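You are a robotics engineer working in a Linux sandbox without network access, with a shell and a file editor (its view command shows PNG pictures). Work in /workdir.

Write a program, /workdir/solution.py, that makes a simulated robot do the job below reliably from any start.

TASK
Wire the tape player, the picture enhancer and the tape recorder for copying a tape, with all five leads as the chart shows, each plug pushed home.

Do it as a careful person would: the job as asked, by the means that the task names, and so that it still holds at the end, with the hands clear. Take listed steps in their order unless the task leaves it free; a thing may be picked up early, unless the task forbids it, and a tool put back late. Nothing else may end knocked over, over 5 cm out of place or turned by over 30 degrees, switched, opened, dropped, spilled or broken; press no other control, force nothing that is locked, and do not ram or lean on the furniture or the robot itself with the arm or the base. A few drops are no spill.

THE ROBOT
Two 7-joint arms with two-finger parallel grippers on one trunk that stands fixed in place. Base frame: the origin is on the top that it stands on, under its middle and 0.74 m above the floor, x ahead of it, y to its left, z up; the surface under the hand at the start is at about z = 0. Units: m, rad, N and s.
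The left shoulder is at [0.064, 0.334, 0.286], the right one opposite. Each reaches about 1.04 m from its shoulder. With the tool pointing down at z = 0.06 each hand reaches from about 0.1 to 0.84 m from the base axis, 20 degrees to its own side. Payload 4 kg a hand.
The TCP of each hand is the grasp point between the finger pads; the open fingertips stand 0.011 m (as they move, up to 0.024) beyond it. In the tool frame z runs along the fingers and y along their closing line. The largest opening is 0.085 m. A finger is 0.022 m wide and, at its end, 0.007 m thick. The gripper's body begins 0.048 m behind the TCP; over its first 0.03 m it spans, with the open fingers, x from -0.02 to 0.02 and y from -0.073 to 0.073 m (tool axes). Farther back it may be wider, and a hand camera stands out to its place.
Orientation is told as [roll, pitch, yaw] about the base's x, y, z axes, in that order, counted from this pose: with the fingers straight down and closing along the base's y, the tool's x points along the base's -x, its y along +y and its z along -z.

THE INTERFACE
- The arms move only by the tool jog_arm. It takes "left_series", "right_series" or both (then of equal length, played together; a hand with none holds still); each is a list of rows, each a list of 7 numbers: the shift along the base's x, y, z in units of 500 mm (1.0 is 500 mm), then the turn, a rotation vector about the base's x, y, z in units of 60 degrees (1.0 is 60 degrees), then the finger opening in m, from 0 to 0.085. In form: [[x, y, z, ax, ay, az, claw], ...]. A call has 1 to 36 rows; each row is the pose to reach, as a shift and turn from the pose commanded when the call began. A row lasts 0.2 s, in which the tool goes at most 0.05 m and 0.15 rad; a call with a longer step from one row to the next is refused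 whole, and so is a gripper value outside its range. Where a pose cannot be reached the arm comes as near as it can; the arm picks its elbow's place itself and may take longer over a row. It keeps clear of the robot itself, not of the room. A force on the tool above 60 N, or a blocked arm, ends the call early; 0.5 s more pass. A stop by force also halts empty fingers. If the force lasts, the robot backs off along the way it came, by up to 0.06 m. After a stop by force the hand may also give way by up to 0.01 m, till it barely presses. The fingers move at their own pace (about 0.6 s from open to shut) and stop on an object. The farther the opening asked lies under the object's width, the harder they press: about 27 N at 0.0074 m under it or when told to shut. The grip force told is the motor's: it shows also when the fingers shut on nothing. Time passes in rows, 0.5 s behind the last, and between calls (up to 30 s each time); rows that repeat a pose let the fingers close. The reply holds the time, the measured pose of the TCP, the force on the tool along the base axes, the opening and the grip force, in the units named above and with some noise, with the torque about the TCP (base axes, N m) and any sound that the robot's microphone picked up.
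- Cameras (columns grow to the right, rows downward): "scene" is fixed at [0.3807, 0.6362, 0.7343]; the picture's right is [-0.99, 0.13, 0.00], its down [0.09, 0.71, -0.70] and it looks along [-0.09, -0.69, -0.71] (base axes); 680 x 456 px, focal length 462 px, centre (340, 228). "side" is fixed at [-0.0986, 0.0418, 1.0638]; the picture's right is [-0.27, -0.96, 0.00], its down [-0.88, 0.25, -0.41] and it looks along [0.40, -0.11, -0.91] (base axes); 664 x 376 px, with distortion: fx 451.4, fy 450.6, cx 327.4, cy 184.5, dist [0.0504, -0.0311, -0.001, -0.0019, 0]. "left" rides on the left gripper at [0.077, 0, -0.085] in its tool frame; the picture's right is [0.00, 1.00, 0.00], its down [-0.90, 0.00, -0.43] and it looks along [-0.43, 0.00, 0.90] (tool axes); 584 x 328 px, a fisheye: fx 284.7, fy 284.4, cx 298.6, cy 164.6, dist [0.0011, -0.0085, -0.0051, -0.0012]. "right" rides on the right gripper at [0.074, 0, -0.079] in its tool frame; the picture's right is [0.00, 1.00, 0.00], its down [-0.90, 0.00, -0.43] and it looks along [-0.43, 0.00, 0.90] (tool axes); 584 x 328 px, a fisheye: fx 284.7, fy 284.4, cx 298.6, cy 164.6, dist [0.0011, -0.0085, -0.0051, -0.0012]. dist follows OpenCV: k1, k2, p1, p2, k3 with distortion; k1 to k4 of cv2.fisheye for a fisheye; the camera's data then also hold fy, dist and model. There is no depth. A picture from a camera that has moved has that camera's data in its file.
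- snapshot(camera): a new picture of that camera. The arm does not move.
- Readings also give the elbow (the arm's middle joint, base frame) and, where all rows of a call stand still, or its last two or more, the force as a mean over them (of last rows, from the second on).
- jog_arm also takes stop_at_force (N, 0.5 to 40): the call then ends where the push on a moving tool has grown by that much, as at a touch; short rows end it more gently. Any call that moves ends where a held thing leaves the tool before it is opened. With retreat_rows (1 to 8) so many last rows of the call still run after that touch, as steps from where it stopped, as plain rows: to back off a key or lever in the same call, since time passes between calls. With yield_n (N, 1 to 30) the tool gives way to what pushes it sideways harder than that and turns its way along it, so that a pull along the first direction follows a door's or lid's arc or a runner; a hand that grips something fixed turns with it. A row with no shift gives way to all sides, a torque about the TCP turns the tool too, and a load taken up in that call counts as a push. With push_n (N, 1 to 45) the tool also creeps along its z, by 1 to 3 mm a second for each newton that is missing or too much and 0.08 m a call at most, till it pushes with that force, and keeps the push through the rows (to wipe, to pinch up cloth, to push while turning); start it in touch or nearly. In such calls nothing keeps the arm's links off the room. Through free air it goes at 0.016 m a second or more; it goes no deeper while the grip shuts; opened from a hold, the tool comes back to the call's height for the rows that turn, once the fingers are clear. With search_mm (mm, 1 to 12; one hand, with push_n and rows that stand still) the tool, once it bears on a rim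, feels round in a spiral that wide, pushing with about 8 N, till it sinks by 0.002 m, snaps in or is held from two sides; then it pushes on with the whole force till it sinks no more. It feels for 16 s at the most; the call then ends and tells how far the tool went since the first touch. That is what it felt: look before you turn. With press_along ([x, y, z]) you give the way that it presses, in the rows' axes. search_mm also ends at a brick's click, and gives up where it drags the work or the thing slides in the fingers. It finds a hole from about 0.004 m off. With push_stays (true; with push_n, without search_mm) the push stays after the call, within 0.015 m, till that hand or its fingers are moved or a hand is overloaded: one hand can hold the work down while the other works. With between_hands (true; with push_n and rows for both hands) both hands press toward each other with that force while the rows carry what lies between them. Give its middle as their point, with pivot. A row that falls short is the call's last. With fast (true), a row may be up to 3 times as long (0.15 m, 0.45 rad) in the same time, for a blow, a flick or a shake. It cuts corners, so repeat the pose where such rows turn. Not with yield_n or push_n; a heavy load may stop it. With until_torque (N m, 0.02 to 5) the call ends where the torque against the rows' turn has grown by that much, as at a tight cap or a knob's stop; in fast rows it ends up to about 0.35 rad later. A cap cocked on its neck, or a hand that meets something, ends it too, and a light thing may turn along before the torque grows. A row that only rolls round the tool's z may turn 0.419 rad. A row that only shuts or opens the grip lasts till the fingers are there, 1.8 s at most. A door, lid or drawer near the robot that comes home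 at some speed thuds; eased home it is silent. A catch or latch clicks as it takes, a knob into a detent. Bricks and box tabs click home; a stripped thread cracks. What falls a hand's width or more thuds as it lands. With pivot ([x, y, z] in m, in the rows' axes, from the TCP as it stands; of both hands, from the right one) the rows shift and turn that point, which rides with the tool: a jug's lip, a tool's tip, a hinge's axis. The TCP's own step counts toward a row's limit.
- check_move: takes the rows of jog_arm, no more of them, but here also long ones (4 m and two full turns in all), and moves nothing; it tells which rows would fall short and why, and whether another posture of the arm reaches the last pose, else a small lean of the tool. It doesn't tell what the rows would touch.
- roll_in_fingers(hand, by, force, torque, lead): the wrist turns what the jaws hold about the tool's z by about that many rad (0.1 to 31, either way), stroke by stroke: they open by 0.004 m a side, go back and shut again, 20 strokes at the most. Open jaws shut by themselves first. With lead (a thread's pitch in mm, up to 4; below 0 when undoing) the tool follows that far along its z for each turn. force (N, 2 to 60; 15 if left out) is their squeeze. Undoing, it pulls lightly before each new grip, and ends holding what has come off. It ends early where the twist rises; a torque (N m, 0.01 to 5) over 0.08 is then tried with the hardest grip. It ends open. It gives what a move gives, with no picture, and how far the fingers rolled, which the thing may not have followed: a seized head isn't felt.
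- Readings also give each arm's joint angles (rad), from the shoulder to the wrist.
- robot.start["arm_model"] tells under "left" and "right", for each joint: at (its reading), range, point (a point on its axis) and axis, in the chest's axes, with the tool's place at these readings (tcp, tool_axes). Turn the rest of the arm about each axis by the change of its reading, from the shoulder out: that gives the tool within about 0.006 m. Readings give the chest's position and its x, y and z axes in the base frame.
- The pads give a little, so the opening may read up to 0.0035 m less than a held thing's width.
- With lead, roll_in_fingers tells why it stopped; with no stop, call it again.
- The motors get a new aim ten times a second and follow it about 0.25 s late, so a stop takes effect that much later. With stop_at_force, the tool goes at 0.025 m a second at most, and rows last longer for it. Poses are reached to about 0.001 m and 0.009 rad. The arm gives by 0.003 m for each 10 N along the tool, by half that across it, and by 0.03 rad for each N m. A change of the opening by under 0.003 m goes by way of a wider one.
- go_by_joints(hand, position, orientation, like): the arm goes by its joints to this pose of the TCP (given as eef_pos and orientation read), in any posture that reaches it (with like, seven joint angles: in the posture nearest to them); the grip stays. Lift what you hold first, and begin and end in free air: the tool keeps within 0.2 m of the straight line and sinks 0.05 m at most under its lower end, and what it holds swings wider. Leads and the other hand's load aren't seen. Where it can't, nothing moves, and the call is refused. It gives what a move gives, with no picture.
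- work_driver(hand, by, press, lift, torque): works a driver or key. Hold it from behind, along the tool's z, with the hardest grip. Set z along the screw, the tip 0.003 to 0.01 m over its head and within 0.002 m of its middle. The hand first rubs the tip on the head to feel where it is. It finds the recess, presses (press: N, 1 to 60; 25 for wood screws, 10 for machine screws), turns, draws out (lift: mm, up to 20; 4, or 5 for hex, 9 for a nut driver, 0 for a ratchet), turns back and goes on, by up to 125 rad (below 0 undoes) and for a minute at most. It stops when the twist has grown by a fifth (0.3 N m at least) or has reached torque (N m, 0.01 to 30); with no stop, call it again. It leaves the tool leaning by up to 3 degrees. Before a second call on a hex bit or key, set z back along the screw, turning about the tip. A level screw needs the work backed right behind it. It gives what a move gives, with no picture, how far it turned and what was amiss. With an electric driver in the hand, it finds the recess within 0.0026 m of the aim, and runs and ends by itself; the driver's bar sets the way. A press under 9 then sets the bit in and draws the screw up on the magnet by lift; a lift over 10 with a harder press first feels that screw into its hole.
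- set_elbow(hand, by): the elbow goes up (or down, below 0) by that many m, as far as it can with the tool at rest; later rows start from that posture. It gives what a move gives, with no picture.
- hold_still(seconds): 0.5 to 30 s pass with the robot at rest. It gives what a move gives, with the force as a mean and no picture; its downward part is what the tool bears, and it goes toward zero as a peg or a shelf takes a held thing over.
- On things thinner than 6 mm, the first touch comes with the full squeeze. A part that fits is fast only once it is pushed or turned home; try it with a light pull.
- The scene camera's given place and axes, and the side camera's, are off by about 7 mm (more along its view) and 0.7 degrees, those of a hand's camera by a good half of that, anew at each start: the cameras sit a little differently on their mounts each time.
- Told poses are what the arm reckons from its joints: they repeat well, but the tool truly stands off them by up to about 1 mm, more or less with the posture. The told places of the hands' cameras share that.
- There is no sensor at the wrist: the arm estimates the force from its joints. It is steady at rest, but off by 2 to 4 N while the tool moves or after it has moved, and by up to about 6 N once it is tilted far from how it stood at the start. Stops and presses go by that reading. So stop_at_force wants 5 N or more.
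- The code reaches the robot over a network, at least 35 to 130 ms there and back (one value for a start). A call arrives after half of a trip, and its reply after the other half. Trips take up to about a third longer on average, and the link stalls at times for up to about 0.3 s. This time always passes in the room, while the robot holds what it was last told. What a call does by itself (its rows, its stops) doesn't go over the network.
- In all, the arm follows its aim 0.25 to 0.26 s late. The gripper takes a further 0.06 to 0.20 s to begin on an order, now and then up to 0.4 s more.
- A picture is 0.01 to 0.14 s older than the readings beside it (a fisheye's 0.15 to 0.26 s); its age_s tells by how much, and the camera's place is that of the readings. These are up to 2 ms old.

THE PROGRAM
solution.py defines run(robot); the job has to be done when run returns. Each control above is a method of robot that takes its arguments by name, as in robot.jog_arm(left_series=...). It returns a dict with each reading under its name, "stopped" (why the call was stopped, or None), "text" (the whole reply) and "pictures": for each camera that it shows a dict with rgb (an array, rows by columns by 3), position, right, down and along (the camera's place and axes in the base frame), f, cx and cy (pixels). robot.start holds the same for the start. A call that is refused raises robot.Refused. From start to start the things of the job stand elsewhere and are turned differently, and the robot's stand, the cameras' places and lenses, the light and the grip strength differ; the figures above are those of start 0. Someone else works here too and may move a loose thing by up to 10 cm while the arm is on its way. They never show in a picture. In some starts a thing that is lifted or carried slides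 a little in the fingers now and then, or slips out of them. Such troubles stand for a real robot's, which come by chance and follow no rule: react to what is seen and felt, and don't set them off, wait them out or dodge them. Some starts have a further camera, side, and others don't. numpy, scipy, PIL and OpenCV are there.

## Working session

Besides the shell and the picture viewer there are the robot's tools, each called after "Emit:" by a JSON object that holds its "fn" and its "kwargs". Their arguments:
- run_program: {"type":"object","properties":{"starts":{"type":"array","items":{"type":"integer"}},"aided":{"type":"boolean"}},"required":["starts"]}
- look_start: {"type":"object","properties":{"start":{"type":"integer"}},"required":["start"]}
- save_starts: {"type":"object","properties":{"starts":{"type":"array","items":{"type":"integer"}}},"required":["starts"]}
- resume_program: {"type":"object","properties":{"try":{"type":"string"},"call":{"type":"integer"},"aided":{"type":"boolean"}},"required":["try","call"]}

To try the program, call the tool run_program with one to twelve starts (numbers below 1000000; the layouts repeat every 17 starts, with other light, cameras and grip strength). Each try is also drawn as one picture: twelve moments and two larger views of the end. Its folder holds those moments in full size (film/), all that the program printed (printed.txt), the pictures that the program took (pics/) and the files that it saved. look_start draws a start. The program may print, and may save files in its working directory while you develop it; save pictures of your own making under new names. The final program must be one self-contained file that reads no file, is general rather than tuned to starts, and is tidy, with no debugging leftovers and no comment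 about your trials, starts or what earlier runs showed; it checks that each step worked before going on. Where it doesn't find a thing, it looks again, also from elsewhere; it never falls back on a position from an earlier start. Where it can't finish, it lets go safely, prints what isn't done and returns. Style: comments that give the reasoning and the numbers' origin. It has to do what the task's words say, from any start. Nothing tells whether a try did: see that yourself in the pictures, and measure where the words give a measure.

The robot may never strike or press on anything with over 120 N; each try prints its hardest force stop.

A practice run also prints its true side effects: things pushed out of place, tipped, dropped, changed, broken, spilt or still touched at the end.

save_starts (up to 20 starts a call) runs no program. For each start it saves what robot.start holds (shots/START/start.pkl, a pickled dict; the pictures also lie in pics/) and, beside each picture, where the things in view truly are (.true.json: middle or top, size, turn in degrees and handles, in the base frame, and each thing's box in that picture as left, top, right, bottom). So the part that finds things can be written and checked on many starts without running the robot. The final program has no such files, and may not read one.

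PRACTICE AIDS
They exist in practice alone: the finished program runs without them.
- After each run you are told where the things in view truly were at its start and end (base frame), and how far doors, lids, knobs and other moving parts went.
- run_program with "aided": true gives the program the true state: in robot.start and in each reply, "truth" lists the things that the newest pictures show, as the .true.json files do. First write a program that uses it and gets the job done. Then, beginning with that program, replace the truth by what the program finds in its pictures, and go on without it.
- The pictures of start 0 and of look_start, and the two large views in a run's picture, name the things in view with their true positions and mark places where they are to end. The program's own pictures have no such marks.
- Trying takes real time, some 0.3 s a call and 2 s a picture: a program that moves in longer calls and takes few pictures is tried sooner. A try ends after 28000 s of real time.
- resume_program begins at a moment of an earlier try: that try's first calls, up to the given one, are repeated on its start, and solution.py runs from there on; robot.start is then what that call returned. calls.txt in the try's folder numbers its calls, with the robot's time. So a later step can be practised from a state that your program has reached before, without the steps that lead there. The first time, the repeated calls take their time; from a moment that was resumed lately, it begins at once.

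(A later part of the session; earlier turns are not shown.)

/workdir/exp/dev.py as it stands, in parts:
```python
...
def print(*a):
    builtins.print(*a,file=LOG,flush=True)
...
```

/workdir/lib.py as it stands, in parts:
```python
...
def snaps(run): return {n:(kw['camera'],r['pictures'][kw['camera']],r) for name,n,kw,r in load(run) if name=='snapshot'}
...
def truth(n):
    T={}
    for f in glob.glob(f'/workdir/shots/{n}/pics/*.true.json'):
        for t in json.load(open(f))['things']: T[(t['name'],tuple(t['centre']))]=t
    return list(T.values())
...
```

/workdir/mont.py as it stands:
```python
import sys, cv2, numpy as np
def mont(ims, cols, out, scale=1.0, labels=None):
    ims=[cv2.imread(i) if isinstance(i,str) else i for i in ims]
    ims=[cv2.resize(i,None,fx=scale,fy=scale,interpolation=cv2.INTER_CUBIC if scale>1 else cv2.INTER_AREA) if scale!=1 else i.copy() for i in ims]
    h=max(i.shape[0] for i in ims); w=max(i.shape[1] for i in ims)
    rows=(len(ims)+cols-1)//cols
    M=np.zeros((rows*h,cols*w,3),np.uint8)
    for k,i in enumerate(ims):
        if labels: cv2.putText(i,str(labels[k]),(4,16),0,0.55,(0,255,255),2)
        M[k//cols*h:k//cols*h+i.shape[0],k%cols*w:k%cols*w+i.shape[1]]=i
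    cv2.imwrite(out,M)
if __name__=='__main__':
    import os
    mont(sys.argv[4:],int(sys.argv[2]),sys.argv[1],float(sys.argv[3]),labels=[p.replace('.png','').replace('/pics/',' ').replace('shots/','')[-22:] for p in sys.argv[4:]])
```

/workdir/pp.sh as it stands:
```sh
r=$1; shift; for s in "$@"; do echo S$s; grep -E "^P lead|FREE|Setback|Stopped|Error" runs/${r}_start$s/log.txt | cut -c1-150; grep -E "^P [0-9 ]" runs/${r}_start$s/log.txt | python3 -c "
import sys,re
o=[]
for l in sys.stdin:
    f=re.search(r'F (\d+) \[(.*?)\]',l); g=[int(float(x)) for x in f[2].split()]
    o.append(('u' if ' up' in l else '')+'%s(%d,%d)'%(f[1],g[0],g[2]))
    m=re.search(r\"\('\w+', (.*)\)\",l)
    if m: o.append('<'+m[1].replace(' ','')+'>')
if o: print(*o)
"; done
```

```bash
cd /workdir && cat seg.sh; grep -nE "FREE|^==|Setback" runs/016_start17/log.txt | head -30 | cut -c1-170; ./seg.sh 16 17 100 153 | cut -c1-130
```

```text
#!/bin/bash
# seg.sh run start from to
awk -v a=$3 -v b=$4 '{ if (match($0,/#[0-9]+/)) n=substr($0,RSTART+1,RLENGTH-1)+0; if (n>=a && n<=b) print }' runs/$(printf %03d $1)_start$2/log.txt | sed 's/  */ /g; s/\([0-9]\.[0-9][0-9][0-9]\)[0-9]*/\1/g; s/, / /g; s/ jog / /; s/\(#[0-9]*\) [0-9.]* /\1 /' | grep -v "${5:-XXXX}" | cut -c1-150
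12:== #15 t19 yellow ('player', 'VIDEO OUT') 1
33:== #36 t75 yellow ('enhancer', 'IN') 1
58:== #62 t122 green ('recorder', 'VIDEO IN') 1
78:Setback: the plug is not where it was measured.
79:== #84 t169 green ('recorder', 'VIDEO IN') 2
96:Setback: the lead is caught.
97:== #100 t193 green ('recorder', 'VIDEO IN') 3
104: FREE right roll 0 lean 25 skew 0 rev 0 st 0.007 side -137 to [ 0.159 -0.623  0.012] cost 0.17 brace [ 0.3085 -0.4119  0.0557]
151:Setback: the cable is still stuck.
152:== #153 t260 green ('enhancer', 'OUT') 1
176:Setback: the lead is caught.
177:== #176 t319 green ('recorder', 'VIDEO IN') 4
197: FREE left roll 0 lean 0 skew 0 rev 1 st 0.013 side 148 to [ 0.094 -0.179  0.012] cost 0.35 brace [ 0.3254 -0.3778  0.0588]
242:Setback: the cable is still stuck.
243:== #241 t410 green ('enhancer', 'OUT') 2
265:Setback: the lead is caught.
266:== #263 t457 green ('recorder', 'VIDEO IN') 5
280: FREE right roll 0 lean -25 skew 0 rev 0 st 0.013 side -132 to [ 0.271 -0.512  0.012] cost 1.51 brace [ 0.3262 -0.3811  0.0588]
327:Setback: the cable is still stuck.
328:== #323 t538 green ('enhancer', 'OUT') 3
353:Setback: the lead is caught.
354:== #347 t600 green ('recorder', 'VIDEO IN') 6
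371: FREE right roll 0 lean -25 skew 0 rev 0 st 0.007 side -141 to [ 0.247 -0.519  0.012] cost 1.28 brace [ 0.3293 -0.3933  0.0588]
424:Setback: the cable is still stuck.
425:== #419 t704 red ('player', 'SOUND 2') 1
455:== #449 t781 green ('enhancer', 'OUT') 4
478:== #471 t835 green ('enhancer', 'OUT') 5
500:Setback: the lead is caught.
501:== #492 t884 green ('recorder', 'VIDEO IN') 7
517:Setback: no way to take the green plug where it lies.
 #100 lay_back right [0.372 -0.508 0.140] F [-1.0 -0.9 -1.6] gap 0.024
Setback: the lead is caught.
== #100 t193 green ('recorder' 'VIDEO IN') 3
 guess #100 green [ 0.373 -0.511 0.006] head -71 match 0.80
 #101 close_views right [0.377 -0.532 0.113] F [-2.4 0.5 -1.0] gap 0.024
 #102 close_views right [0.377 -0.532 0.113] F [-2.32 0.27 -1.09] gap 0.024
 #104 close_views right [0.404 -0.534 0.106] F [-2.8 0.4 -1.6] gap 0.024
 #105 close_views right [0.405 -0.534 0.106] F [-2.29 -0.45 -0.67] gap 0.024
 PLUG #106 [ 0.362 -0.515 0.007] head -77 tilt -5 match 0.85 err [-1.8 -1.8 -0.4] yaw -156.0 tilt 85
 FREE right roll 0 lean 25 skew 0 rev 0 st 0.007 side -137 to [ 0.159 -0.623 0.012] cost 0.17 brace [ 0.308 -0.411 0.055]
 #107 free left [0.237 -0.174 0.726] F [-1.6 -2.0 -0.7] gap 0.023
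 #108 free left [0.284 -0.413 0.145] F [0.6 -0.5 -0.9] gap 0.023
 #109 free go_ left [0.285 -0.413 0.145] F [-0.1 -0.9 0.6] gap 0.023
 #110 free left [0.283 -0.414 0.059] F [-3.2 0.2 7.8] gap 0.0
 #111 free left [0.283 -0.414 0.058] F [-2.5 -0.2 2.2] gap 0.0 TOUCH r4
 #112 get_ready go_ right [0.363 -0.520 0.122] F [-0.6 -0.7 -0.9] gap 0.024
 #113 take right [0.363 -0.519 0.052] F [1.2 -2.8 -2.4] gap 0.022
 #115 take right [0.362 -0.518 0.027] F [0.0 -2.3 -1.9] gap 0.022
 #116 take right [0.362 -0.518 0.027] F [-0.62 -2.79 -0.88] gap 0.012
 #117 free right [0.362 -0.518 0.029] F [-0.8 -1.1 -3.0] gap 0.012
 #118 free right [0.358 -0.519 0.029] F [0.9 2.9 -3.9] gap 0.012
 #119 free right [0.354 -0.520 0.029] F [1.7 3.9 -4.1] gap 0.012
 #120 free right [0.350 -0.521 0.028] F [1.6 6.4 -3.7] gap 0.012
 #121 free right [0.346 -0.522 0.028] F [2.3 8.1 -4.7] gap 0.012
 #122 free right [0.342 -0.523 0.028] F [1.7 10.5 -7.7] gap 0.012
 #123 free left [0.285 -0.414 0.060] F [-4.0 -0.4 0.4] gap 0.0
 #124 free left [0.287 -0.414 0.062] F [-6.4 0.2 0.7] gap 0.0
 #125 free left [0.288 -0.415 0.063] F [-7.9 0.3 0.0] gap 0.0
 #126 free left [0.289 -0.415 0.064] F [-9.3 -1.0 -1.3] gap 0.0
 #127 free left [0.291 -0.416 0.066] F [-10.7 0.2 1.4] gap 0.0
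 #128 free left [0.292 -0.416 0.067] F [-12.2 -0.4 1.4] gap 0.0
 #129 free left [0.293 -0.416 0.068] F [-14.1 -0.3 1.1] gap 0.0
 #130 free left [0.293 -0.416 0.068] F [-17.1 -0.4 0.8] gap 0.0
 #131 free left [0.299 -0.417 0.073] F [-14.9 -1.2 3.8] gap 0.0
 #132 free right [0.338 -0.526 0.028] F [3.3 10.0 -3.4] gap 0.012
 #133 free left [0.299 -0.417 0.073] F [-17.2 -0.2 3.2] gap 0.0
 #134 free right [0.333 -0.527 0.028] F [3.5 10.1 -5.1] gap 0.012
 #135 free left [0.307 -0.417 0.075] F [-10.5 -1.2 5.7] gap 0.0
 #136 free left [0.307 -0.417 0.075] F [-14.2 -1.3 4.9] gap 0.0
 #137 free left [0.308 -0.417 0.075] F [-16.2 -0.3 4.0] gap 0.0
 #138 free left [0.308 -0.417 0.075] F [-19.1 0.4 3.1] gap 0.0
 #139 free left [0.308 -0.417 0.075] F [-21.9 1.1 2.3] gap 0.0
 #140 free left [0.308 -0.417 0.075] F [-24.5 0.5 1.0] gap 0.0
 #141 free left [0.313 -0.421 0.075] F [-19.3 -8.5 -3.8] gap 0.0
 #142 free right [0.330 -0.532 0.028] F [5.0 7.5 -4.2] gap 0.012
 #143 free left [0.314 -0.421 0.076] F [-22.1 -9.4 -4.3] gap 0.0
 #144 free left [0.314 -0.421 0.076] F [-24.2 -8.4 -4.4] gap 0.0
 #145 free left [0.314 -0.421 0.076] F [-25.8 -7.9 -5.7] gap 0.0
 #146 free left [0.321 -0.423 0.078] F [-22.9 -15.8 -7.0] gap 0.0
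 #147 free right [0.326 -0.536 0.029] F [4.6 2.2 -2.7] gap 0.012
 #148 free right [0.322 -0.537 0.029] F [4.1 4.9 -4.3] gap 0.012
 #149 free right [0.318 -0.540 0.029] F [7.2 5.1 -3.4] gap 0.012
 #150 free right [0.313 -0.542 0.029] F [7.4 6.4 -4.2] gap 0.012
 #151 lay_back right [0.317 -0.539 0.029] F [1.05 -2.65 -1.37] gap 0.023
 #152 lay_back right [0.309 -0.545 0.100] F [0.2 -2.4 -0.5] gap 0.023
 #153 free left [0.322 -0.413 0.152] F [-0.8 -2.0 0.1] gap 0.024
Setback: the cable is still stuck.
== #153 t260 green ('enhancer' 'OUT') 1
 guess #153 green [ 0.271 -0.181 0.006] head 106 match 0.62
```

```bash
cd /workdir && python3 - <<'E'
import lib,numpy as np
for s in (0,16):
    for t in lib.truth(s):
        print(s,t['name'],t.get('centre'),t.get('yaw'),t.get('tilt'))
E
ls runs | tail -30 | tr '\n' ' '; ./pp.sh 015 0 16 | cut -c1-1500
```

```text
0 yellow lead [0.275, 0.15, 0.002] None None
0 yellow plug [0.28, 0.322, 0.007] 2.0 90
0 yellow plug [0.271, -0.022, 0.007] 3.0 90
0 green lead [0.323, -0.346, 0.002] None None
0 green plug [0.272, -0.182, 0.007] -168.0 90
0 green plug [0.374, -0.51, 0.007] 22.0 90
0 white lead [0.183, -0.064, 0.002] None None
0 white plug [0.169, 0.261, 0.006] -179.0 90
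0 white plug [0.196, -0.389, 0.006] -7.0 90
0 red lead [0.197, -0.066, 0.003] None None
0 red plug [0.224, 0.264, 0.007] 58.0 90
0 red plug [0.165, -0.395, 0.007] -7.0 90
0 blue lead [0.15, -0.168, 0.003] None None
0 blue plug [0.09, 0.23, 0.006] 8.0 90
0 blue plug [0.204, -0.567, 0.006] -173.0 90
0 wiring chart [0.578, -0.094, 0.186] -88.0 0
16 yellow lead [0.362, 0.202, 0.002] None None
16 yellow plug [0.372, 0.374, 0.007] 0.0 90
16 yellow plug [0.353, 0.031, 0.007] 2.0 90
16 green lead [0.36, -0.263, 0.002] None None
16 green plug [0.376, -0.092, 0.007] 0.0 90
16 green plug [0.344, -0.434, 0.007] -2.0 90
16 white lead [0.421, 0.119, 0.002] None None
16 white plug [0.448, 0.45, 0.007] 174.0 90
16 white plug [0.394, -0.211, 0.006] -3.0 90
16 red lead [0.249, 0.045, 0.002] None None
16 red plug [0.296, 0.372, 0.006] -11.0 90
16 red plug [0.192, -0.278, 0.007] 173.0 90
16 blue lead [0.238, -0.08, 0.003] None None
16 blue plug [0.219, 0.312, 0.007] 160.0 90
16 blue plug [0.299, -0.472, 0.006] 6.0 90
16 tape recorder [0.517, -0.256, 0.038] -89.0 0
013_start19 013_start21 013_start22 013_start23 013_start24 013_start25 013_start26 013_start27 013_start28 013_start29 013_start31 013_start32 014_start0 014_start13 014_start16 014_start17 014_start30 014_start33 015_start0 015_start16 015_start33 015_start34 016_start17 016_start20 016_start30 016_start33 016_start37 016_start47 016_start50 016_start51 S0
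P lead green recorder 45
 FREE right roll 0 lean 0 skew 0 rev 0 st 0.007 side -137 to [ 0.184 -0.598  0.012] cost 0.20 brace [ 0.3122 -0.41    0.0637]
4(0,1) <[0.41,-0.34,0.038],-87.0,1> 5(0,0) 4(1,0) 6(1,0) 7(0,0) 7(1,0) 8(0,1) 9(0,1) 10(0,1) <[0.41,-0.34,0.038],-87.0,1> 13(0,1) u12(-1,0) u13(-1,1) u13(-2,1) u13(-3,0) <[0.41,-0.34,0.038],-87.0,1> u12(-4,1) u12(-4,1) u12(0,1) u12(0,1) <[0.41,-0.34,0.038],-87.0,1> u12(-3,0) 16(-4,-1) u16(-5,-1) u15(-6,-2) u15(-8,-3) <[0.411,-0.34,0.039],-87.0,1> u15(-9,-3) u15(-10,-4) u15(-11,-5) u12(-10,-3) <[0.412,-0.341,0.039],-86.0,1> u12(-11,-2) 15(-11,-4) u15(-12,-4) u15(-12,-4) u15(-14,-5) <[0.412,-0.341,0.039],-86.0,1> 16(-12,-4) 18(-12,-4) 0(0,0) <[0.414,-0.342,0.039],-85.0,1>
S16
P lead white player 45
 FREE left roll 0 lean -25 skew 0 rev 1 st 0.007 side 141 to [0.203 0.519 0.012] cost -0.21 brace [0.4081 0.2942 0.0668]
1(0,0) <[0.512,0.224,0.038],-89.0,1> 2(0,0) 2(0,0) 1(0,0) 3(0,0) 5(0,0) 6(1,0) 7(1,0) 10(2,0) <[0.512,0.224,0.038],-89.0,1> 11(1,0) 14(1,0) u15(0,0) u15(-3,-2) u14(-4,-2) u15(-6,-2) <[0.512,0.224,0.039],-89.0,1> u15(-7,-3) u12(-7,-4) 12(-7,-4) u13(-9,-4) u13(-9,-5) <[0.513,0.225,0.039],-89.0,1> u12(-11,-5) u12(-11,-6) u12(-12,-7) u11(-11,-7) <[0.514,0.226,0.039],-90.0,1> 14(-11,-6) u14(-13,-6) u14(-14,-7) u14(-17,-8) u12(-13,-7) <[0.516,0.227,0.039],-91.0,1> u12(-14,-6) u13(-16,-6) u12(-16,-6) u10(-16,-6) <[0.519,0.229,0.04],-92.0,1> 13(-16,-5) 15(-16,-5) 14(-15,-5) 16(-14,-5) <[0.52,0.23,0.039],-93.0,1> 4(-14,-4) 6(-14,-5) 6(-14,-5) 8(-13,-4) 10(-12,-5) 12(-13,-3) 12(-12,-4) 11(-12,-3) <[0.522,0.23,0.039],-94.0,1> 9(-11,-4) 2(-1,-2) 0(0,0) <[0.522,0.23,0.039],-94.0,1>
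```

```bash
cd /workdir && ./seg.sh 16 17 176 196 close_views | cut -c1-150; cat t4.py; cat rp.py; python3 sm.py 16 17:600 51:500 33 50:500 | cut -c1-200
```

```text
 #176 lay_back left [0.281 -0.214 0.154] F [0.3 -0.2 -1.8] gap 0.024
Setback: the lead is caught.
== #176 t319 green ('recorder' 'VIDEO IN') 4
 #177 survey left [0.173 -0.142 0.765] F [-1.4 0.3 0.9] gap 0.024
 #178 survey left [0.350 0.329 0.720] F [-0.3 -2.0 0.1] gap 0.024
 #179 survey go_ left [0.351 0.328 0.718] F [-1.8 -1.1 -0.2] gap 0.024
 #180 survey right [0.187 -0.283 0.346] F [0.1 -1.4 -0.4] gap 0.023
 #181 survey right [0.187 -0.283 0.346] F [-0.69 -2.19 -0.98] gap 0.023
 guess #182 green [ 0.318 -0.534 0.006] head -123 match 0.62
 PLUG #189 [ 0.319 -0.532 0.006] head -121 tilt 0 match 0.78 err [-1. -0.8 -1.5] yaw 157.0 tilt 86
 guess #189 green [ 0.284 -0.221 0.006] head 110 match 0.80
 PLUG #196 [ 0.282 -0.219 0.006] head 110 tilt 0 match 0.81 err [-1.1 0.7 0.5] yaw 21.0 tilt 90
 FREE left roll 0 lean 0 skew 0 rev 1 st 0.013 side 148 to [ 0.094 -0.179 0.012] cost 0.35 brace [ 0.325 -0.377 0.058]
from rp import *
for a in sys.argv[1:]:
    run,n=a.split(':'); N=[m for name,m,kw,r in load(run) if name=='note' and kw=='plug' and m>int(n)][0]
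    b,pl,s,V=at(run,N); t=time.time(); pin=pl.pinned(); print(a,pl.plug.centre,len(pl.cable),pl.cable[-1],pin and (pin[0].name,inward(pin[0].frame,pin[1])))
    if pin:
        r=pl.freeing(*pin); print('   ',r and (r[0].hand,inward(pin[0].frame,r[0].way_in[2][:3,3]),r[1].hand,r[1].grasp.kind,r[1].grasp.station,r[1].end[:3,3],round(r[1].cost,2)),'%.0fs'%(time.time()-t))
from lib import *
def at(run,n0):
    """the planner as it stood at the plug note n0"""
    V=[]
    for n,b,v,r in replay(run,upto=n0):
        if isinstance(v,View): V=V[-1:]+[v]
        elif v=='plug' and n==n0:
            p=Plug(**r['plug']); b.room.seated=r['seated']
            return b,Planner(b,p,trace_cable(V,p.colour,p.tail,b.room),Ground(V,p,b.room),0),r['socket'],V
def parts(b,hand,q,other):
    c,r=b.shape(hand,q); L,C=len(Arm.LINKS),Arm.COLUMN; rv,_=b.shape(OTHER[hand],other[None])
    bt=norm(c[:,C:,None]-rv[0])-r[C:,None]-r; own=norm(c[:,L-2:,None]-c[:,None,:C+2])-r[L-2:,None]-r[:C+2]
    for d in (bt,own): d[:,-len(HAND_HULL):,:3]+=.03
    return dict(furn=(b.room.furniture(c[:,C:])-r[C:]).min()-.018,work=(b.room.work(c[:,C:L])-r[C:L]).min()-.008,other=bt.min()-.025,own=own.min()-.02,slack=.2*(b.arms[hand].slack(q).min()-.1),head=b.headroom(b.arms[hand].forward(q)[2]).min())
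def fmt(d): return {k:round(float(v),3) for k,v in d.items()}
def reading(run,n0): return [r for name,n,kw,r in load(run) if n==n0 and name not in('note','snapshot')][0]
START 17
  #62 green r1 (374 -512 6) h-72 t0 SHIFT r r0 l0 k0 st13>(293 -633 8) s-113 c1.2 !plug is not where it was mea
  #84 green r2 (373 -511 6) h-71 t0 SHIFT r r0 l0 k0 st19>(229 -601 8) s-135 c0.7 !lead is caught.
  #100 green r3 (362 -516 8) h-77 t-5 FREE r r0 l25 k0 st7>(159 -623 12) s-137 c0.2 !cable is still stuck.
  #153 green e1 (284 -221 6) h110 t0 SHIFT l r0 l0 k0 st7>(230 41 8) s90 c0.7 !lead is caught.
  #176 green r4 (319 -533 6) h-121 t0 FREE l r0 l0 k0 st13>(94 -179 12) s148 c0.3 !cable is still stuck.
  #241 green e2 (207 -212 9) h126 t5 SEAT r r0 l58 k-12 s105 c3.9 !lead is caught.
  #263 green r5 (339 -459 6) h-95 t0 FREE r r0 l-25 k0 st13>(271 -512 12) s-132 c1.5 !cable is still stuck.
  #323 green e3 (216 -167 6) h113 t0 SEAT l r0 l22 k24 s180 c4.6 !lead is caught.
  #347 green r6 (350 -473 6) h-97 t0 FREE r r0 l-25 k0 st7>(247 -519 12) s-141 c1.3 !cable is still stuck.
  #449 green e4 (236 -202 8) h123 t4 SHIFT l r0 l0 k0 st7>(220 -250 8) s112 c0.7
  #471 green e5 (210 -226 6) h125 t0 SEAT r r0 l50 k12 s105 c4.3 !lead is caught.
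  #492 green r7 (322 -471 9) h-109 t12 !no way to take green plug wh
  #508 green e6 (207 -192 6) h103 t0 SHIFT l r0 l-25 k0 st50>(248 -199 8) s112 c1.6 !lead is caught.
  #529 green r8 (321 -470 9) h-108 t13 SHIFT r r0 l0 k0 st7>(279 -610 8) s-113 c2.5 !plug is not where it was mea
  #549 green e7 (206 -189 6) h96 t0 SHIFT l r0 l-25 k0 st74>(100 -186 8) s158 c2.2 !lead is caught.
  #570 white r1 (195 -388 6) h-95 t0 SHIFT l r0 l50 k0 st50>(249 -246 8) s-67 c1.4
START 51
  #65 green r1 (374 -512 6) h-72 t0 SHIFT r r0 l0 k-25 st19>(309 -628 8) s-113 c1.9 !plug is not where it was mea
  #77 green r2 (374 -512 6) h-71 t0 SHIFT r r0 l0 k0 st7>(248 -625 8) s-135 c1.2 !lead is caught.
  #96 green r3 (370 -514 6) h-74 t0 FREE r r0 l0 k0 st7>(157 -627 12) s-137 c0.2 !cable is still stuck.
  #150 green e1 !robot refused: it found no w
  #151 green r4 (328 -514 6) h-121 t0 SHIFT r r0 l0 k0 st7>(269 -570 8) s-158 c0.6 !plug is not where it was mea
  #169 green e2 (273 -192 6) h107 t0 SHIFT r r0 l-25 k0 st7>(233 44 8) s90 c0.7 !lead is caught.
  #192 green r5 (328 -514 6) h-124 t0 FREE r r0 l-25 k0 st13>(163 -566 12) s-154 c-0.3 !cable is still stuck.
  #250 green e3 (287 -224 6) h120 t0 SHIFT l r0 l0 k0 st13>(233 32 8) s90 c1.0 !lead is caught.
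  #273 green r6 (314 -509 6) h-149 t0 FREE l r0 l-25 k0 st7>(120 -203 12) s150 c0.7 !cable is still stuck.
  #335 red p1 !right arm did not get there 
  #338 green e4 (217 -229 9) h127 t11 SHIFT l r0 l-50 k0 st7>(242 -264 11) s112 c0.3
  #361 green e5 (222 -235 6) h116 t0 SHIFT l r0 l-25 k0 st50>(276 -353 8) s90 c1.4
  #382 green e6 (225 -239 6) h115 t0 SEAT r r0 l58 k0 s120 c2.4 !lead is caught.
  #410 green r7 (366 -494 6) h-98 t0 FREE r r0 l0 k0 st13>(193 -589 12) s-139 c0.3 !cable is still stuck.
  #481 green e7 (216 -224 6) h105 t0 SEAT r r0 l58 k24 s75 c6.1 !lead is caught.
START 33
  #131 white r1 (393 -212 6) h-95 t0 !no way to take white plug wh
  #138 white r2 (393 -213 6) h-94 t0 !no way to take white plug wh
  #146 white r3 (393 -213 6) h-94 t0 SHIFT l r0 l0 k0 st122>(326 -36 8) s-90 c3.3 !lead is caught.
  #166 white p1 (448 437 6) h84 t0 FREE l r0 l-25 k0 st7>(212 510 12) s141 c0.1 !cable is still stuck.
  #242 white r4 (404 -100 6) h-94 t0 !no way to take white plug wh
  #257 white p2 (317 468 6) h139 t0 SEAT l r0 l50 k-12 s60 c0.7 !lead is caught.
  #278 white r5 (404 -100 6) h-94 t0 g3 !no way to take white plug wh
  #296 white p3 (315 473 6) h128 t0 SEAT l r0 l50 k12 s75 c1.2 !lead is caught.
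  #312 white r6 (404 -100 6) h-93 t0 FREE l r0 l-25 k0 st7>(158 557 12) s141 c-0.1
  #395 white r7 (401 -38 8) h-84 t5 SHIFT r r0 l-25 k-25 st122>(320 -37 8) s-90 c3.2 !fingers came down on somethi
  #433 white p4 (163 554 6) h120 t0 SHIFT l r0 l-25 k0 st13>(204 568 8) s135 c0.4
  #458 white p5 (207 569 6) h117 t0 SEAT l r0 l42 k12 s60 c1.5 !device has moved.
  #483 white r8 (387 -18 11) h-30 t-25 SHIFT l r30 l25 k0 st19>(369 -67 11) s-45 c0.3 !fingers, 3.2 mm apart
  #525 white r9 (395 -34 14) h116 t54 SHIFT l r-60 l-25 k0 st7>(298 -53 9) s-113 c1.0 !plug is not where it was mea
  #565 white r10 SHIFT l r0 l50 k0 st134>(303 -83 98) s-106 c3.1 FOLLOW
START 50
  #36 yellow e1 (348 2 12) h-64 t-27 SEAT l r0 l42 k0 s-120 c0.6 FOLLOW
  #138 white r1 (392 -212 6) h-94 t0 SHIFT r r0 l25 k0 st98>(325 -181 8) s-90 c2.1 !lead is caught.
  #156 white r2 (383 -217 6) h-92 t0 FREE l r0 l-25 k0 st7>(207 516 12) s141 c-0.1 !lead slipped from fingers.
  #205 white r3 (382 -208 6) h-94 t0 SHIFT r r0 l0 k0 st122>(328 -166 8) s-90 c2.7 !lead is caught.
  #224 white p1 (409 430 6) h109 t0 FREE l r0 l25 k0 st13>(241 382 12) s165 c0.0 !cable is still stuck.
  #284 white r4 (352 -195 6) h-89 t0 SHIFT l r0 l25 k0 st7>(325 -228 8) s-90 c0.5 !lead is caught.
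  #315 white p2 (348 400 6) h149 t0 FREE l r0 l25 k0 st7>(201 391 12) s165 c0.1 !cable is still stuck.
  #369 white r5 (360 -157 6) h-95 t0 SEAT r r0 l58 k24 s-60 c1.7 !lead is caught.
  #391 white p3 (355 365 6) h-177 t0 g3 FREE l r0 l25 k0 st13>(195 370 12) s175 c0.1 !left arm has no room for car
  #418 white r6 (386 -169 6) h-63 t0 SEAT r r0 l50 k12 s-75 c1.5 !lead is caught.
  #442 red r1 SHIFT l r0 l50 k0 st50>(499 730 30) s97 c2.8 FOLLOW
  #488 red r2 g13 !left arm did not get there (
```

```bash
cd /workdir && cat src/50_leads.py
```

```text
# ---------------------------------------------------------------------------------------------
# Plugs and cables
# ---------------------------------------------------------------------------------------------

LEAST_MATCH = 0.3      # a plug in plain view reaches 0.5 to 0.85, rings and print under 0.25
CABLE_STEP = 0.006     # between the points of a traced cable


@dataclass
class Plug:
    colour: str
    centre: np.ndarray    # of the barrel
    axis: np.ndarray      # toward the pin
    match: float = 0.0

    def point(self, behind):
        """The point on the axis that lies so far behind the barrel's face."""
        return self.centre + np.multiply.outer(BARREL_LENGTH / 2 - np.asarray(behind), self.axis)

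    @property
    def tail(self):
        return self.point([PLUG_LENGTH - CABLE_STEP, PLUG_LENGTH])


def plug_outline():
    """Points on a plug's outline: how far along the axis and across it each lies, how far a
    round end bulges there when seen head on, and the outward direction (along, across).
    With them, how each point counts toward one of the outline's five sides."""
    half, radius, points = BARREL_LENGTH / 2, BARREL_RADIUS, []
    for side, sign in enumerate((-1, 1)):
        points += [(a, sign * radius, 0, 0, sign, side) for a in np.linspace(-0.011, 0.011, 7)]
        points += [(-half - a, sign * r, 0, 0, sign, 2 + side)
                   for a, r in ((0.004, 0.0042), (0.007, 0.0038), (0.010, 0.0034))]
        points += [(-half, sign * 0.0058, -0.003, -0.92, sign * 0.4, 2 + side)]
        points += [(half, sign * b, np.sqrt(radius ** 2 - b * b), 0.97, sign * 0.25, 4)
                   for b in (0.003, 0.0038, 0.0046)]
    *points, side = np.array(points).T
    shares = side[:, None] == np.arange(5)
    return points, shares / shares.sum(0)


OUTLINE, OUTLINE_SHARES = plug_outline()


def plug_match(views, colour, centres, axes, reach):
    """How well plugs at these places explain the pictures: the fall of the lead's colour from
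    `reach` inside the outline to as far outside. The root makes every side count."""
    along, across, bulge, out_along, out_across = OUTLINE
    total = 0
    for view in views:
        sight = unit(centres - view.eye)
        side = unit(np.cross(axes, sight))
        ahead, head_on = np.cross(sight, side), np.abs((axes * sight).sum(1, keepdims=True))
        edge = (centres[:, None] + axes[:, None] * along[:, None] + side[:, None] * across[:, None]
                + (ahead * head_on)[:, None] * bulge[:, None])
        out = reach * (ahead[:, None] * out_along[:, None] + side[:, None] * out_across[:, None])
        fall = view.like(colour, edge - out) - view.like(colour, edge + out)
        total = total + np.sqrt(np.maximum(np.minimum(fall, 0.9) @ OUTLINE_SHARES, 0)).mean(1)
    return (total / len(views)) ** 2


def refine_plug(views, plug, lying=False):
    """Fits a plug to the pictures by a narrowing random search; a lying one keeps its height."""
    random, centre, axis = np.random.default_rng(0), plug.centre, plug.axis
    free = np.array([1, 1, 0 if lying else 1])
    for spread in np.geomspace(1, 0.06, 12):
        centres = centre + 0.0025 * spread * random.normal(size=(120, 3)) * free
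        axes = unit(axis + 0.18 * spread * random.normal(size=(120, 3)) * free)
        centres[0], axes[0] = centre, axis
        match = plug_match(views, plug.colour, centres, axes, 0.001 + 0.002 * spread)
        best = np.argsort(-match)[:6]
        centre, axis = centres[best].mean(0), unit(axes[best].mean(0))
    plug = Plug(plug.colour, centre, axis)
    # Rings and print can make up a part of the outline, but do not fill its whole length.
    filled = np.mean([np.percentile(view.like(plug.colour, plug.point(np.linspace(0.002, 0.042, 21))), 25)
                      for view in views])
    plug.match = min(plug_match(views, plug.colour, centre[None], axis[None], 0.0028)[0], 1.2 * filled)
    return plug


def doubt(plug, room):
    """What comes off a free plug's match for where it is. Up on the devices, rings and arching
    cables mimic a plug to a match of 0.4, and print mimics a white one to 0.5."""
    if any(segment_distance(plug.centre, foot, foot + 0.06 * EZ) < 0.018 for foot in map(room.socket, room.seated)):
        return 1.0
    return (plug.centre[2] > 0.035) * (0.22 if plug.colour == "white" else 0.12)


def best_fits(views, guesses, room, lying=False):
    guesses = sorted(guesses, key=lambda guess: doubt(guess, room) - guess.match)[:8]
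    plugs = [refine_plug(views, guess, lying) for guess in guesses]
    return [replace(plug, match=plug.match - doubt(plug, room)) for plug in plugs]


def surface(room, low, high, cell, above):
    """A grid of points just above the table and the devices' tops."""
    x, y = np.mgrid[low[0]:high[0]:cell, low[1]:high[1]:cell]
    points = np.stack([x, y, np.zeros_like(x)], -1)
    points[..., 2] = room.support(points) + above
    return points


def thick_spots(view, colour, room, low, high, count):
    """Places where the lead's colour is thicker than a cable and thinner than a ring."""
    points = surface(room, low, high, 0.0015, BARREL_RADIUS)
    pixels = view.project(points)
    top = sample(view.maps[colour], pixels)
    thin, wide = (cv2.morphologyEx(top, cv2.MORPH_OPEN, cv2.getStructuringElement(cv2.MORPH_ELLIPSE, (n, n)))
                  for n in (5, 15))
    thick = cv2.GaussianBlur((thin - wide) * sample(view.free, pixels), (0, 0), 3.5)
    peaks = (thick > 0.06) & (thick == ndimage.maximum_filter(thick, 11))
    spots = points[peaks][np.argsort(-thick[peaks])]
    spots = spots[~room.hides(view.eye, spots)]
    on_table = spots[:, 2] < 0.02   # the print on the devices must not crowd these out
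    return np.r_[spots[on_table][:count], spots[~on_table][:count]]


def spot_plugs(view, colour, room):
    """What may be free plugs in one picture, taken to lie flat."""
    axes = np.repeat(level(np.arange(0, 2 * np.pi, np.pi / 12)), 3, 0)
    slides = np.tile([-0.005, 0, 0.005], 24)[:, None] * axes
    plugs = []
    for spot in thick_spots(view, colour, room, *room.table, 25):
        match = plug_match([view], colour, spot + slides, axes, 0.003)
        plugs.append(Plug(colour, spot + slides[match.argmax()], axes[match.argmax()], match.max()))
    return [plug for plug in best_fits([view], plugs, room, lying=True) if plug.match > 0.6 * LEAST_MATCH
            and not room.behind_seated_plug(view.eye, plug.centre, colour)]


def locate_plug(views, colour, near, room):
    """The best free plug near a place, in any attitude, from two or more pictures; or None.
    Each thick spot of a picture is followed up its ray to where the others show it too."""
    directions = unit(np.random.default_rng(0).normal(size=(300, 3)))
    blurred = [cv2.GaussianBlur(view.maps[colour], (0, 0), 5) for view in views]
    guesses = []
    for view in views:
        for spot in thick_spots(view, colour, room, near - 0.09, near + 0.09, 4):
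            ray = spot + unit(view.eye - spot) * np.arange(-0.08, 0.13, 0.003)[:, None]
            ray = ray[room.work(ray) > 0.003]
            if not len(ray):
                continue
            agreed = np.prod([sample(image, v.project(ray)) for image, v in zip(blurred, views)], 0)
            centres = ray[agreed.argmax()] + 0.001 * directions
            match = plug_match(views, colour, centres, directions, 0.003)
            best = directions[match.argmax()]
            # Which end is which shows only in a close fit.
            guesses += [Plug(colour, centres[match.argmax()], way * best, match.max()) for way in (1, -1)]
    plugs = [plug for plug in best_fits(views, guesses, room)
             if plug.match > LEAST_MATCH and room.work(plug.centre) > 0.002]
    return max(plugs, key=lambda p: p.match - 2 * norm(p.centre - near), default=None)


def settled(plug, room):
    """The plug as lying flat, if it is within the fit's errors of that."""
    height = room.support(plug.centre) + BARREL_RADIUS
    measured = plug.centre[2] - 0.001   # its underside is in shade, so it seems that much higher
    if abs(plug.axis[2]) < 0.06 and measured < height + 0.003:
        return Plug(plug.colour, np.r_[plug.centre[:2], height], unit(plug.axis * [1, 1, 0]), plug.match)
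    # Tilted, it lies no lower than on an edge of its barrel.
    height += BARREL_LENGTH / 2 * abs(plug.axis[2]) - BARREL_RADIUS * (1 - norm(plug.axis[:2]))
    return Plug(plug.colour, np.r_[plug.centre[:2], max(measured, height)], plug.axis, plug.match)


def trace_cable(views, colour, start, room):
    """Points along a cable from the two points `start` on, up to 0.2 m, as far as it shows: in
    the air to two pictures. Many ways are followed at once, so that one gets past a crossing."""
    random = np.random.default_rng(0)
    ways, merits = start[None], np.zeros((1, 2))
    for _ in range(34):
        ways, merits = (np.repeat(a, 1500 // len(a), 0) for a in (ways, merits))
        before = unit(ways[:, -1] - ways[:, -2])
        points = ways[:, -1] + CABLE_STEP * unit(before + 0.25 * random.normal(size=before.shape))
        floor = room.support(points) + CABLE_RADIUS
        points[:, 2] = np.maximum(points[:, 2], floor)
        shown = np.array([view.shows(points) & ~room.hides(view.eye, points) for view in views])
        like = np.where(shown, [view.like(colour, points) for view in views], 1).min(0)
        trust = np.where(shown.sum(0) >= 2, 1, 0.85 * shown.any(0) * (points[:, 2] == floor))
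        bend = norm((points - ways[:, -1]) / CABLE_STEP - before)
        gain = like * trust - 0.4 - 0.8 * bend ** 2 - 0.5 * points[:, 2]
        order = np.argsort(-(merits[:, -1] + gain))
        _, distinct = np.unique(np.round(points[order] / 0.0015), axis=0, return_index=True)
        best = order[np.sort(distinct)[:50]]
        ways = np.concatenate([ways, points[:, None]], 1)[best]
        merits = np.c_[merits, merits[:, -1] + gain][best]
    return ways[0, 1:max(1, merits[0].argmax()) + 1]


class Ground:
    """What else lies on the table and on the devices round a plug."""

    CELL = 0.0015

    def __init__(self, views, plug, room):
        self.points = surface(room, plug.centre - 0.27, plug.centre + 0.27, self.CELL, CABLE_RADIUS)
        on_table = self.points[..., 2] < 0.01
        taken, known = np.ones_like(on_table), np.zeros_like(on_table)
        for view in views:
            pixels = view.project(self.points)
            shown = (sample(view.free, pixels) > 0.5) & ~room.hides(view.eye, self.points)
            # At a lead's edges its colour and the table's mix into those of other leads.
            apart = cv2.dilate(view.maps[plug.colour], np.ones((5, 5))) < 0.6
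            tops = {colour: sample(like * (apart | (like > 0.7)), pixels) for colour, like in view.maps.items()}
            # Glare is white too, but wider than a plug; so is the print on the devices.
            tops["white"] = on_table * cv2.morphologyEx(tops["white"], cv2.MORPH_TOPHAT, np.ones((13, 13)))
            del tops[plug.colour]
            taken &= (np.maximum.reduce(list(tops.values())) > 0.4) | ~shown
            known |= shown
        sockets = np.any([norm(self.points - room.socket(socket)) < RING_RADIUS + 0.002
                          for pair in CHART.values() for socket in pair], 0)
        rims = on_table != ndimage.minimum_filter(on_table, 3)
        self.free = ndimage.distance_transform_edt(~(taken | sockets | rims)) * self.CELL

        # The other leads as balls: what is wide is as high. One that lies across the plug
        # slopes down from its top.
        leads = taken & known & ~sockets
        radii = np.clip(ndimage.distance_transform_edt(leads)[leads] * self.CELL - 0.0005, 0.0015, BARREL_RADIUS)
        centres = self.points[leads] + np.outer(np.maximum(radii - CABLE_RADIUS, 0), EZ)
        across = centres[segment_distance(centres[:, :2], *plug.point([0.002, 0.03])[:, :2]) < 0.003]
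        if len(across) > 2:
            centres[:, 2] += np.maximum(0.013 - 0.3 * cKDTree(across).query(centres)[0], 0)
        self.leads = np.r_[np.c_[centres, radii], [[0, 0, -1, 0]]]
        self.tree = cKDTree(self.leads[:, :3])

    def distance(self, points):
        """Distance from the other leads."""
        distance, index = self.tree.query(points)
        return distance - self.leads[index, 3]

    def freedom(self, points):
        """How far round each point the surface is flat, empty and seen to be so."""
        cells = (points[..., :2] - self.points[0, 0, :2]) / self.CELL
        return sample(self.free.astype(np.float32), cells[..., ::-1])
```

```bash
cd /workdir && export OMP_NUM_THREADS=1 OPENBLAS_NUM_THREADS=1; ./seg.sh 16 17 70 84 close_views | cut -c1-150; cat lib.py show.py; python3 t4.py 16.17:180 16.51:275
```

```text
 #70 survey right [0.258 -0.468 0.347] F [0.49 -1.19 -1.49] gap 0.023
 guess #71 green [ 0.373 -0.511 0.006] head -72 match 0.67
 PLUG #77 [ 0.373 -0.511 0.006] head -72 tilt 0 match 0.85 err [-0.3 -1.9 -0.5] yaw 22.0 tilt 90
 SHIFT right roll 0 lean 0 skew 0 rev 1 st 0.013 side -113 to [ 0.293 -0.633 0.008] cost 1.23
 #78 get_ready left [0.352 0.328 0.718] F [-0.2 -1.2 -0.6] gap 0.023
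 #79 get_ready go_ right [0.407 -0.632 0.129] F [1.0 -2.7 -0.9] gap 0.023
 #80 get_ready go_ right [0.373 -0.511 0.139] F [-0.9 -0.3 -1.2] gap 0.023
 #81 take right [0.374 -0.512 0.049] F [-1.2 -0.3 -2.2] gap 0.023
 #83 lay_back right [0.374 -0.512 0.049] F [-1.23 -1.56 -2.06] gap 0.023
 #84 lay_back right [0.374 -0.511 0.139] F [0.3 0.2 -3.2] gap 0.023
Setback: the plug is not where it was measured.
== #84 t169 green ('recorder' 'VIDEO IN') 2
 guess #84 green [ 0.373 -0.511 0.006] head -72 match 0.80
import glob,pickle,time,sys,json
for f in sorted(glob.glob('/workdir/src/*.py')): exec(compile(open(f).read(),f,'exec'))
np.set_printoptions(precision=4,suppress=True,linewidth=170)
from mont import mont
def start(s): return pickle.load(open(f'/workdir/shots/{s}/start.pkl','rb'))
def load(run):
    d=sorted(glob.glob('/workdir/runs/%03d_*'%run))[0] if isinstance(run,int) else '/workdir/runs/%03d_start%s'%(int(run.split('.')[0]),run.split('.')[1])
    out=[]
    with open(d+'/log.pkl','rb') as f:
        while True:
            try: out.append(pickle.load(f))
            except Exception: break
    return out
def snaps(run): return {n:(kw['camera'],r['pictures'][kw['camera']],r) for name,n,kw,r in load(run) if name=='snapshot'}
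def bgr(p): return np.ascontiguousarray((p['rgb'] if isinstance(p,dict) else p)[...,::-1]).astype(np.uint8)
def truth(n):
    T={}
    for f in glob.glob(f'/workdir/shots/{n}/pics/*.true.json'):
        for t in json.load(open(f))['things']: T[(t['name'],tuple(t['centre']))]=t
    return list(T.values())
class Fake:
    def __init__(s,n): s.start=start(n)
def body(S):
    f=Fake.__new__(Fake); f.start=S; b=Body(f)
    dev={n:fit_device(n,[r for v in b.first_views for r in find_rings(v,DEVICES[n][0][2])]) for n in DEVICES}
    b.room=Room(dev,[a.points[0]*[1,1,0] for a in b.arms.values()]); b.tracker=Tracker(b.cameras,dev)
    for v in b.first_views: b.tracker.learn(v)
    return b
def replay(run,b=None,upto=10**9):
    """yields (n, body, view, reply) for each hand picture of a run, and (n, body, kind, data) for notes"""
    L=load(run); b=b or body(L[0][3])
    for name,n,kw,r in L[1:]:
        if n>upto: break
        if name=='snapshot':
            h=kw['camera']
            if h in HANDS:
                b.room.seated=dict(r.get('seated',{}))
                v=View(r['pictures'][h],b.cameras[h],b.in_view(h)); v.n=n; v.truth=r.get('truth',[]); v.tag=r.get('tag'); b.tracker.learn(v); yield n,b,v,r
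        elif name=='note': yield n,b,kw,r
        elif name!='check_move': b.reading=r
def crop(im,v,p,z,w=110,h=None):
    c=(v.project(p)+.5)*z-.5; return cv2.getRectSubPix(im,(int(w*z),int((h or w)*z)),(float(c[0]),float(c[1])))
def draw(im,v,p,col=(255,255,0),z=1):
    s=unit(np.cross(p.axis,p.centre-v.eye)); prof=[(-0.01,0),(0,0),(0,.0065),(.026,.0065),(.026,.0046),(.038,.0032)]
    P=[p.point(a)+s*r for a,r in prof]+[p.point(a)-s*r for a,r in prof[::-1]]
    cv2.polylines(im,[(((v.project(np.array(P))+.5)*z-.5)*16).astype(np.int32)],True,col,1,cv2.LINE_AA,4)
def pic(v,z=1): return cv2.resize(bgr(np.clip(v.rgb,0,255)),None,fx=z,fy=z,interpolation=cv2.INTER_CUBIC)
from lib import *
# show.py run cols scale n1 n2 ... (or a-b ranges)
S=snaps(sys.argv[1]); ns=[]
for a in sys.argv[4:]:
    if '-' in a: lo,hi=map(int,a.split('-')); ns+=[n for n in S if lo<=n<=hi]
    else: ns.append(int(a))
mont([bgr(S[n][1]) for n in ns],int(sys.argv[2]),'tmp/a.png',float(sys.argv[3]),labels=['%d %s %s'%(n,S[n][0],S[n][2]['tag']) for n in ns])
16.17:180 [ 0.319  -0.5328  0.0065] 7 [ 0.355  -0.4883  0.002 ] ('recorder', array([-0.0845, -0.1275,  0.    ]))
    ('left', array([-0.1072, -0.0687,  0.0557]), 'right', (0, np.float64(0.0), np.float64(0.0), np.float64(0.0), False), 0.007, array([ 0.1527, -0.5901,  0.0115]), np.float64(-0.23)) 0s
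16.51:275 [ 0.3143 -0.5087  0.0065] 5 [ 0.3548 -0.4886  0.002 ] ('recorder', array([-0.0964, -0.1272,  0.    ]))
    ('left', array([-0.1072, -0.0384,  0.0557]), 'right', (0, np.float64(0.0), np.float64(0.0), np.float64(0.0), True), 0.007, array([ 0.1715, -0.5936,  0.0115]), np.float64(-0.25)) 0s
```

```bash
cd /workdir && python3 show.py 16.17 3 1.0 82 182-196 && cp tmp/a.png tmp/b.png; python3 - <<'E'
from lib import *
for run in ('16.17','16.51'):
  last=None
  for n,(c,p,r) in snaps(run).items():
    for t in r['truth']:
        if t['name']=='tape recorder' and (t['centre'],t['yaw'],t['tilt'])!=last: last=(t['centre'],t['yaw'],t['tilt']); print(run,n,last)
E
```

```text
16.17 71 ([0.41, -0.34, 0.038], -87.0, 1)
16.17 103 ([0.411, -0.34, 0.038], -87.0, 1)
16.17 114 ([0.411, -0.34, 0.039], -87.0, 1)
16.17 182 ([0.422, -0.345, 0.038], -82.0, 1)
16.17 244 ([0.448, -0.338, 0.038], -82.0, 1)
16.17 266 ([0.421, -0.317, 0.038], -96.0, 1)
16.17 353 ([0.431, -0.325, 0.038], -91.0, 1)
16.17 476 ([0.438, -0.331, 0.038], -87.0, 1)
16.17 495 ([0.425, -0.32, 0.038], -95.0, 1)
16.17 534 ([0.424, -0.319, 0.038], -95.0, 1)
16.17 583 ([0.423, -0.318, 0.038], -96.0, 1)
16.17 617 ([0.423, -0.318, 0.039], -96.0, 0)
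16.17 652 ([0.423, -0.318, 0.038], -96.0, 1)
16.17 700 ([0.43, -0.318, 0.038], -94.0, 1)
16.17 738 ([0.428, -0.315, 0.038], -96.0, 1)
16.51 69 ([0.41, -0.34, 0.038], -87.0, 1)
16.51 110 ([0.41, -0.34, 0.039], -87.0, 1)
16.51 157 ([0.417, -0.345, 0.038], -84.0, 1)
16.51 196 ([0.416, -0.344, 0.038], -84.0, 1)
16.51 218 ([0.417, -0.344, 0.039], -84.0, 1)
16.51 255 ([0.427, -0.347, 0.039], -80.0, 1)
16.51 279 ([0.426, -0.346, 0.038], -80.0, 1)
16.51 364 ([0.451, -0.338, 0.038], -81.0, 1)
16.51 413 ([0.437, -0.328, 0.038], -89.0, 1)
16.51 458 ([0.439, -0.33, 0.038], -88.0, 1)
16.51 505 ([0.424, -0.317, 0.038], -96.0, 1)
16.51 557 ([0.44, -0.316, 0.038], -92.0, 0)
16.51 577 ([0.43, -0.31, 0.038], -97.0, 0)
16.51 599 ([0.43, -0.309, 0.038], -97.0, 0)
16.51 663 ([0.43, -0.309, 0.038], -97.0, 1)
16.51 703 ([0.43, -0.309, 0.038], -97.0, 0)
```

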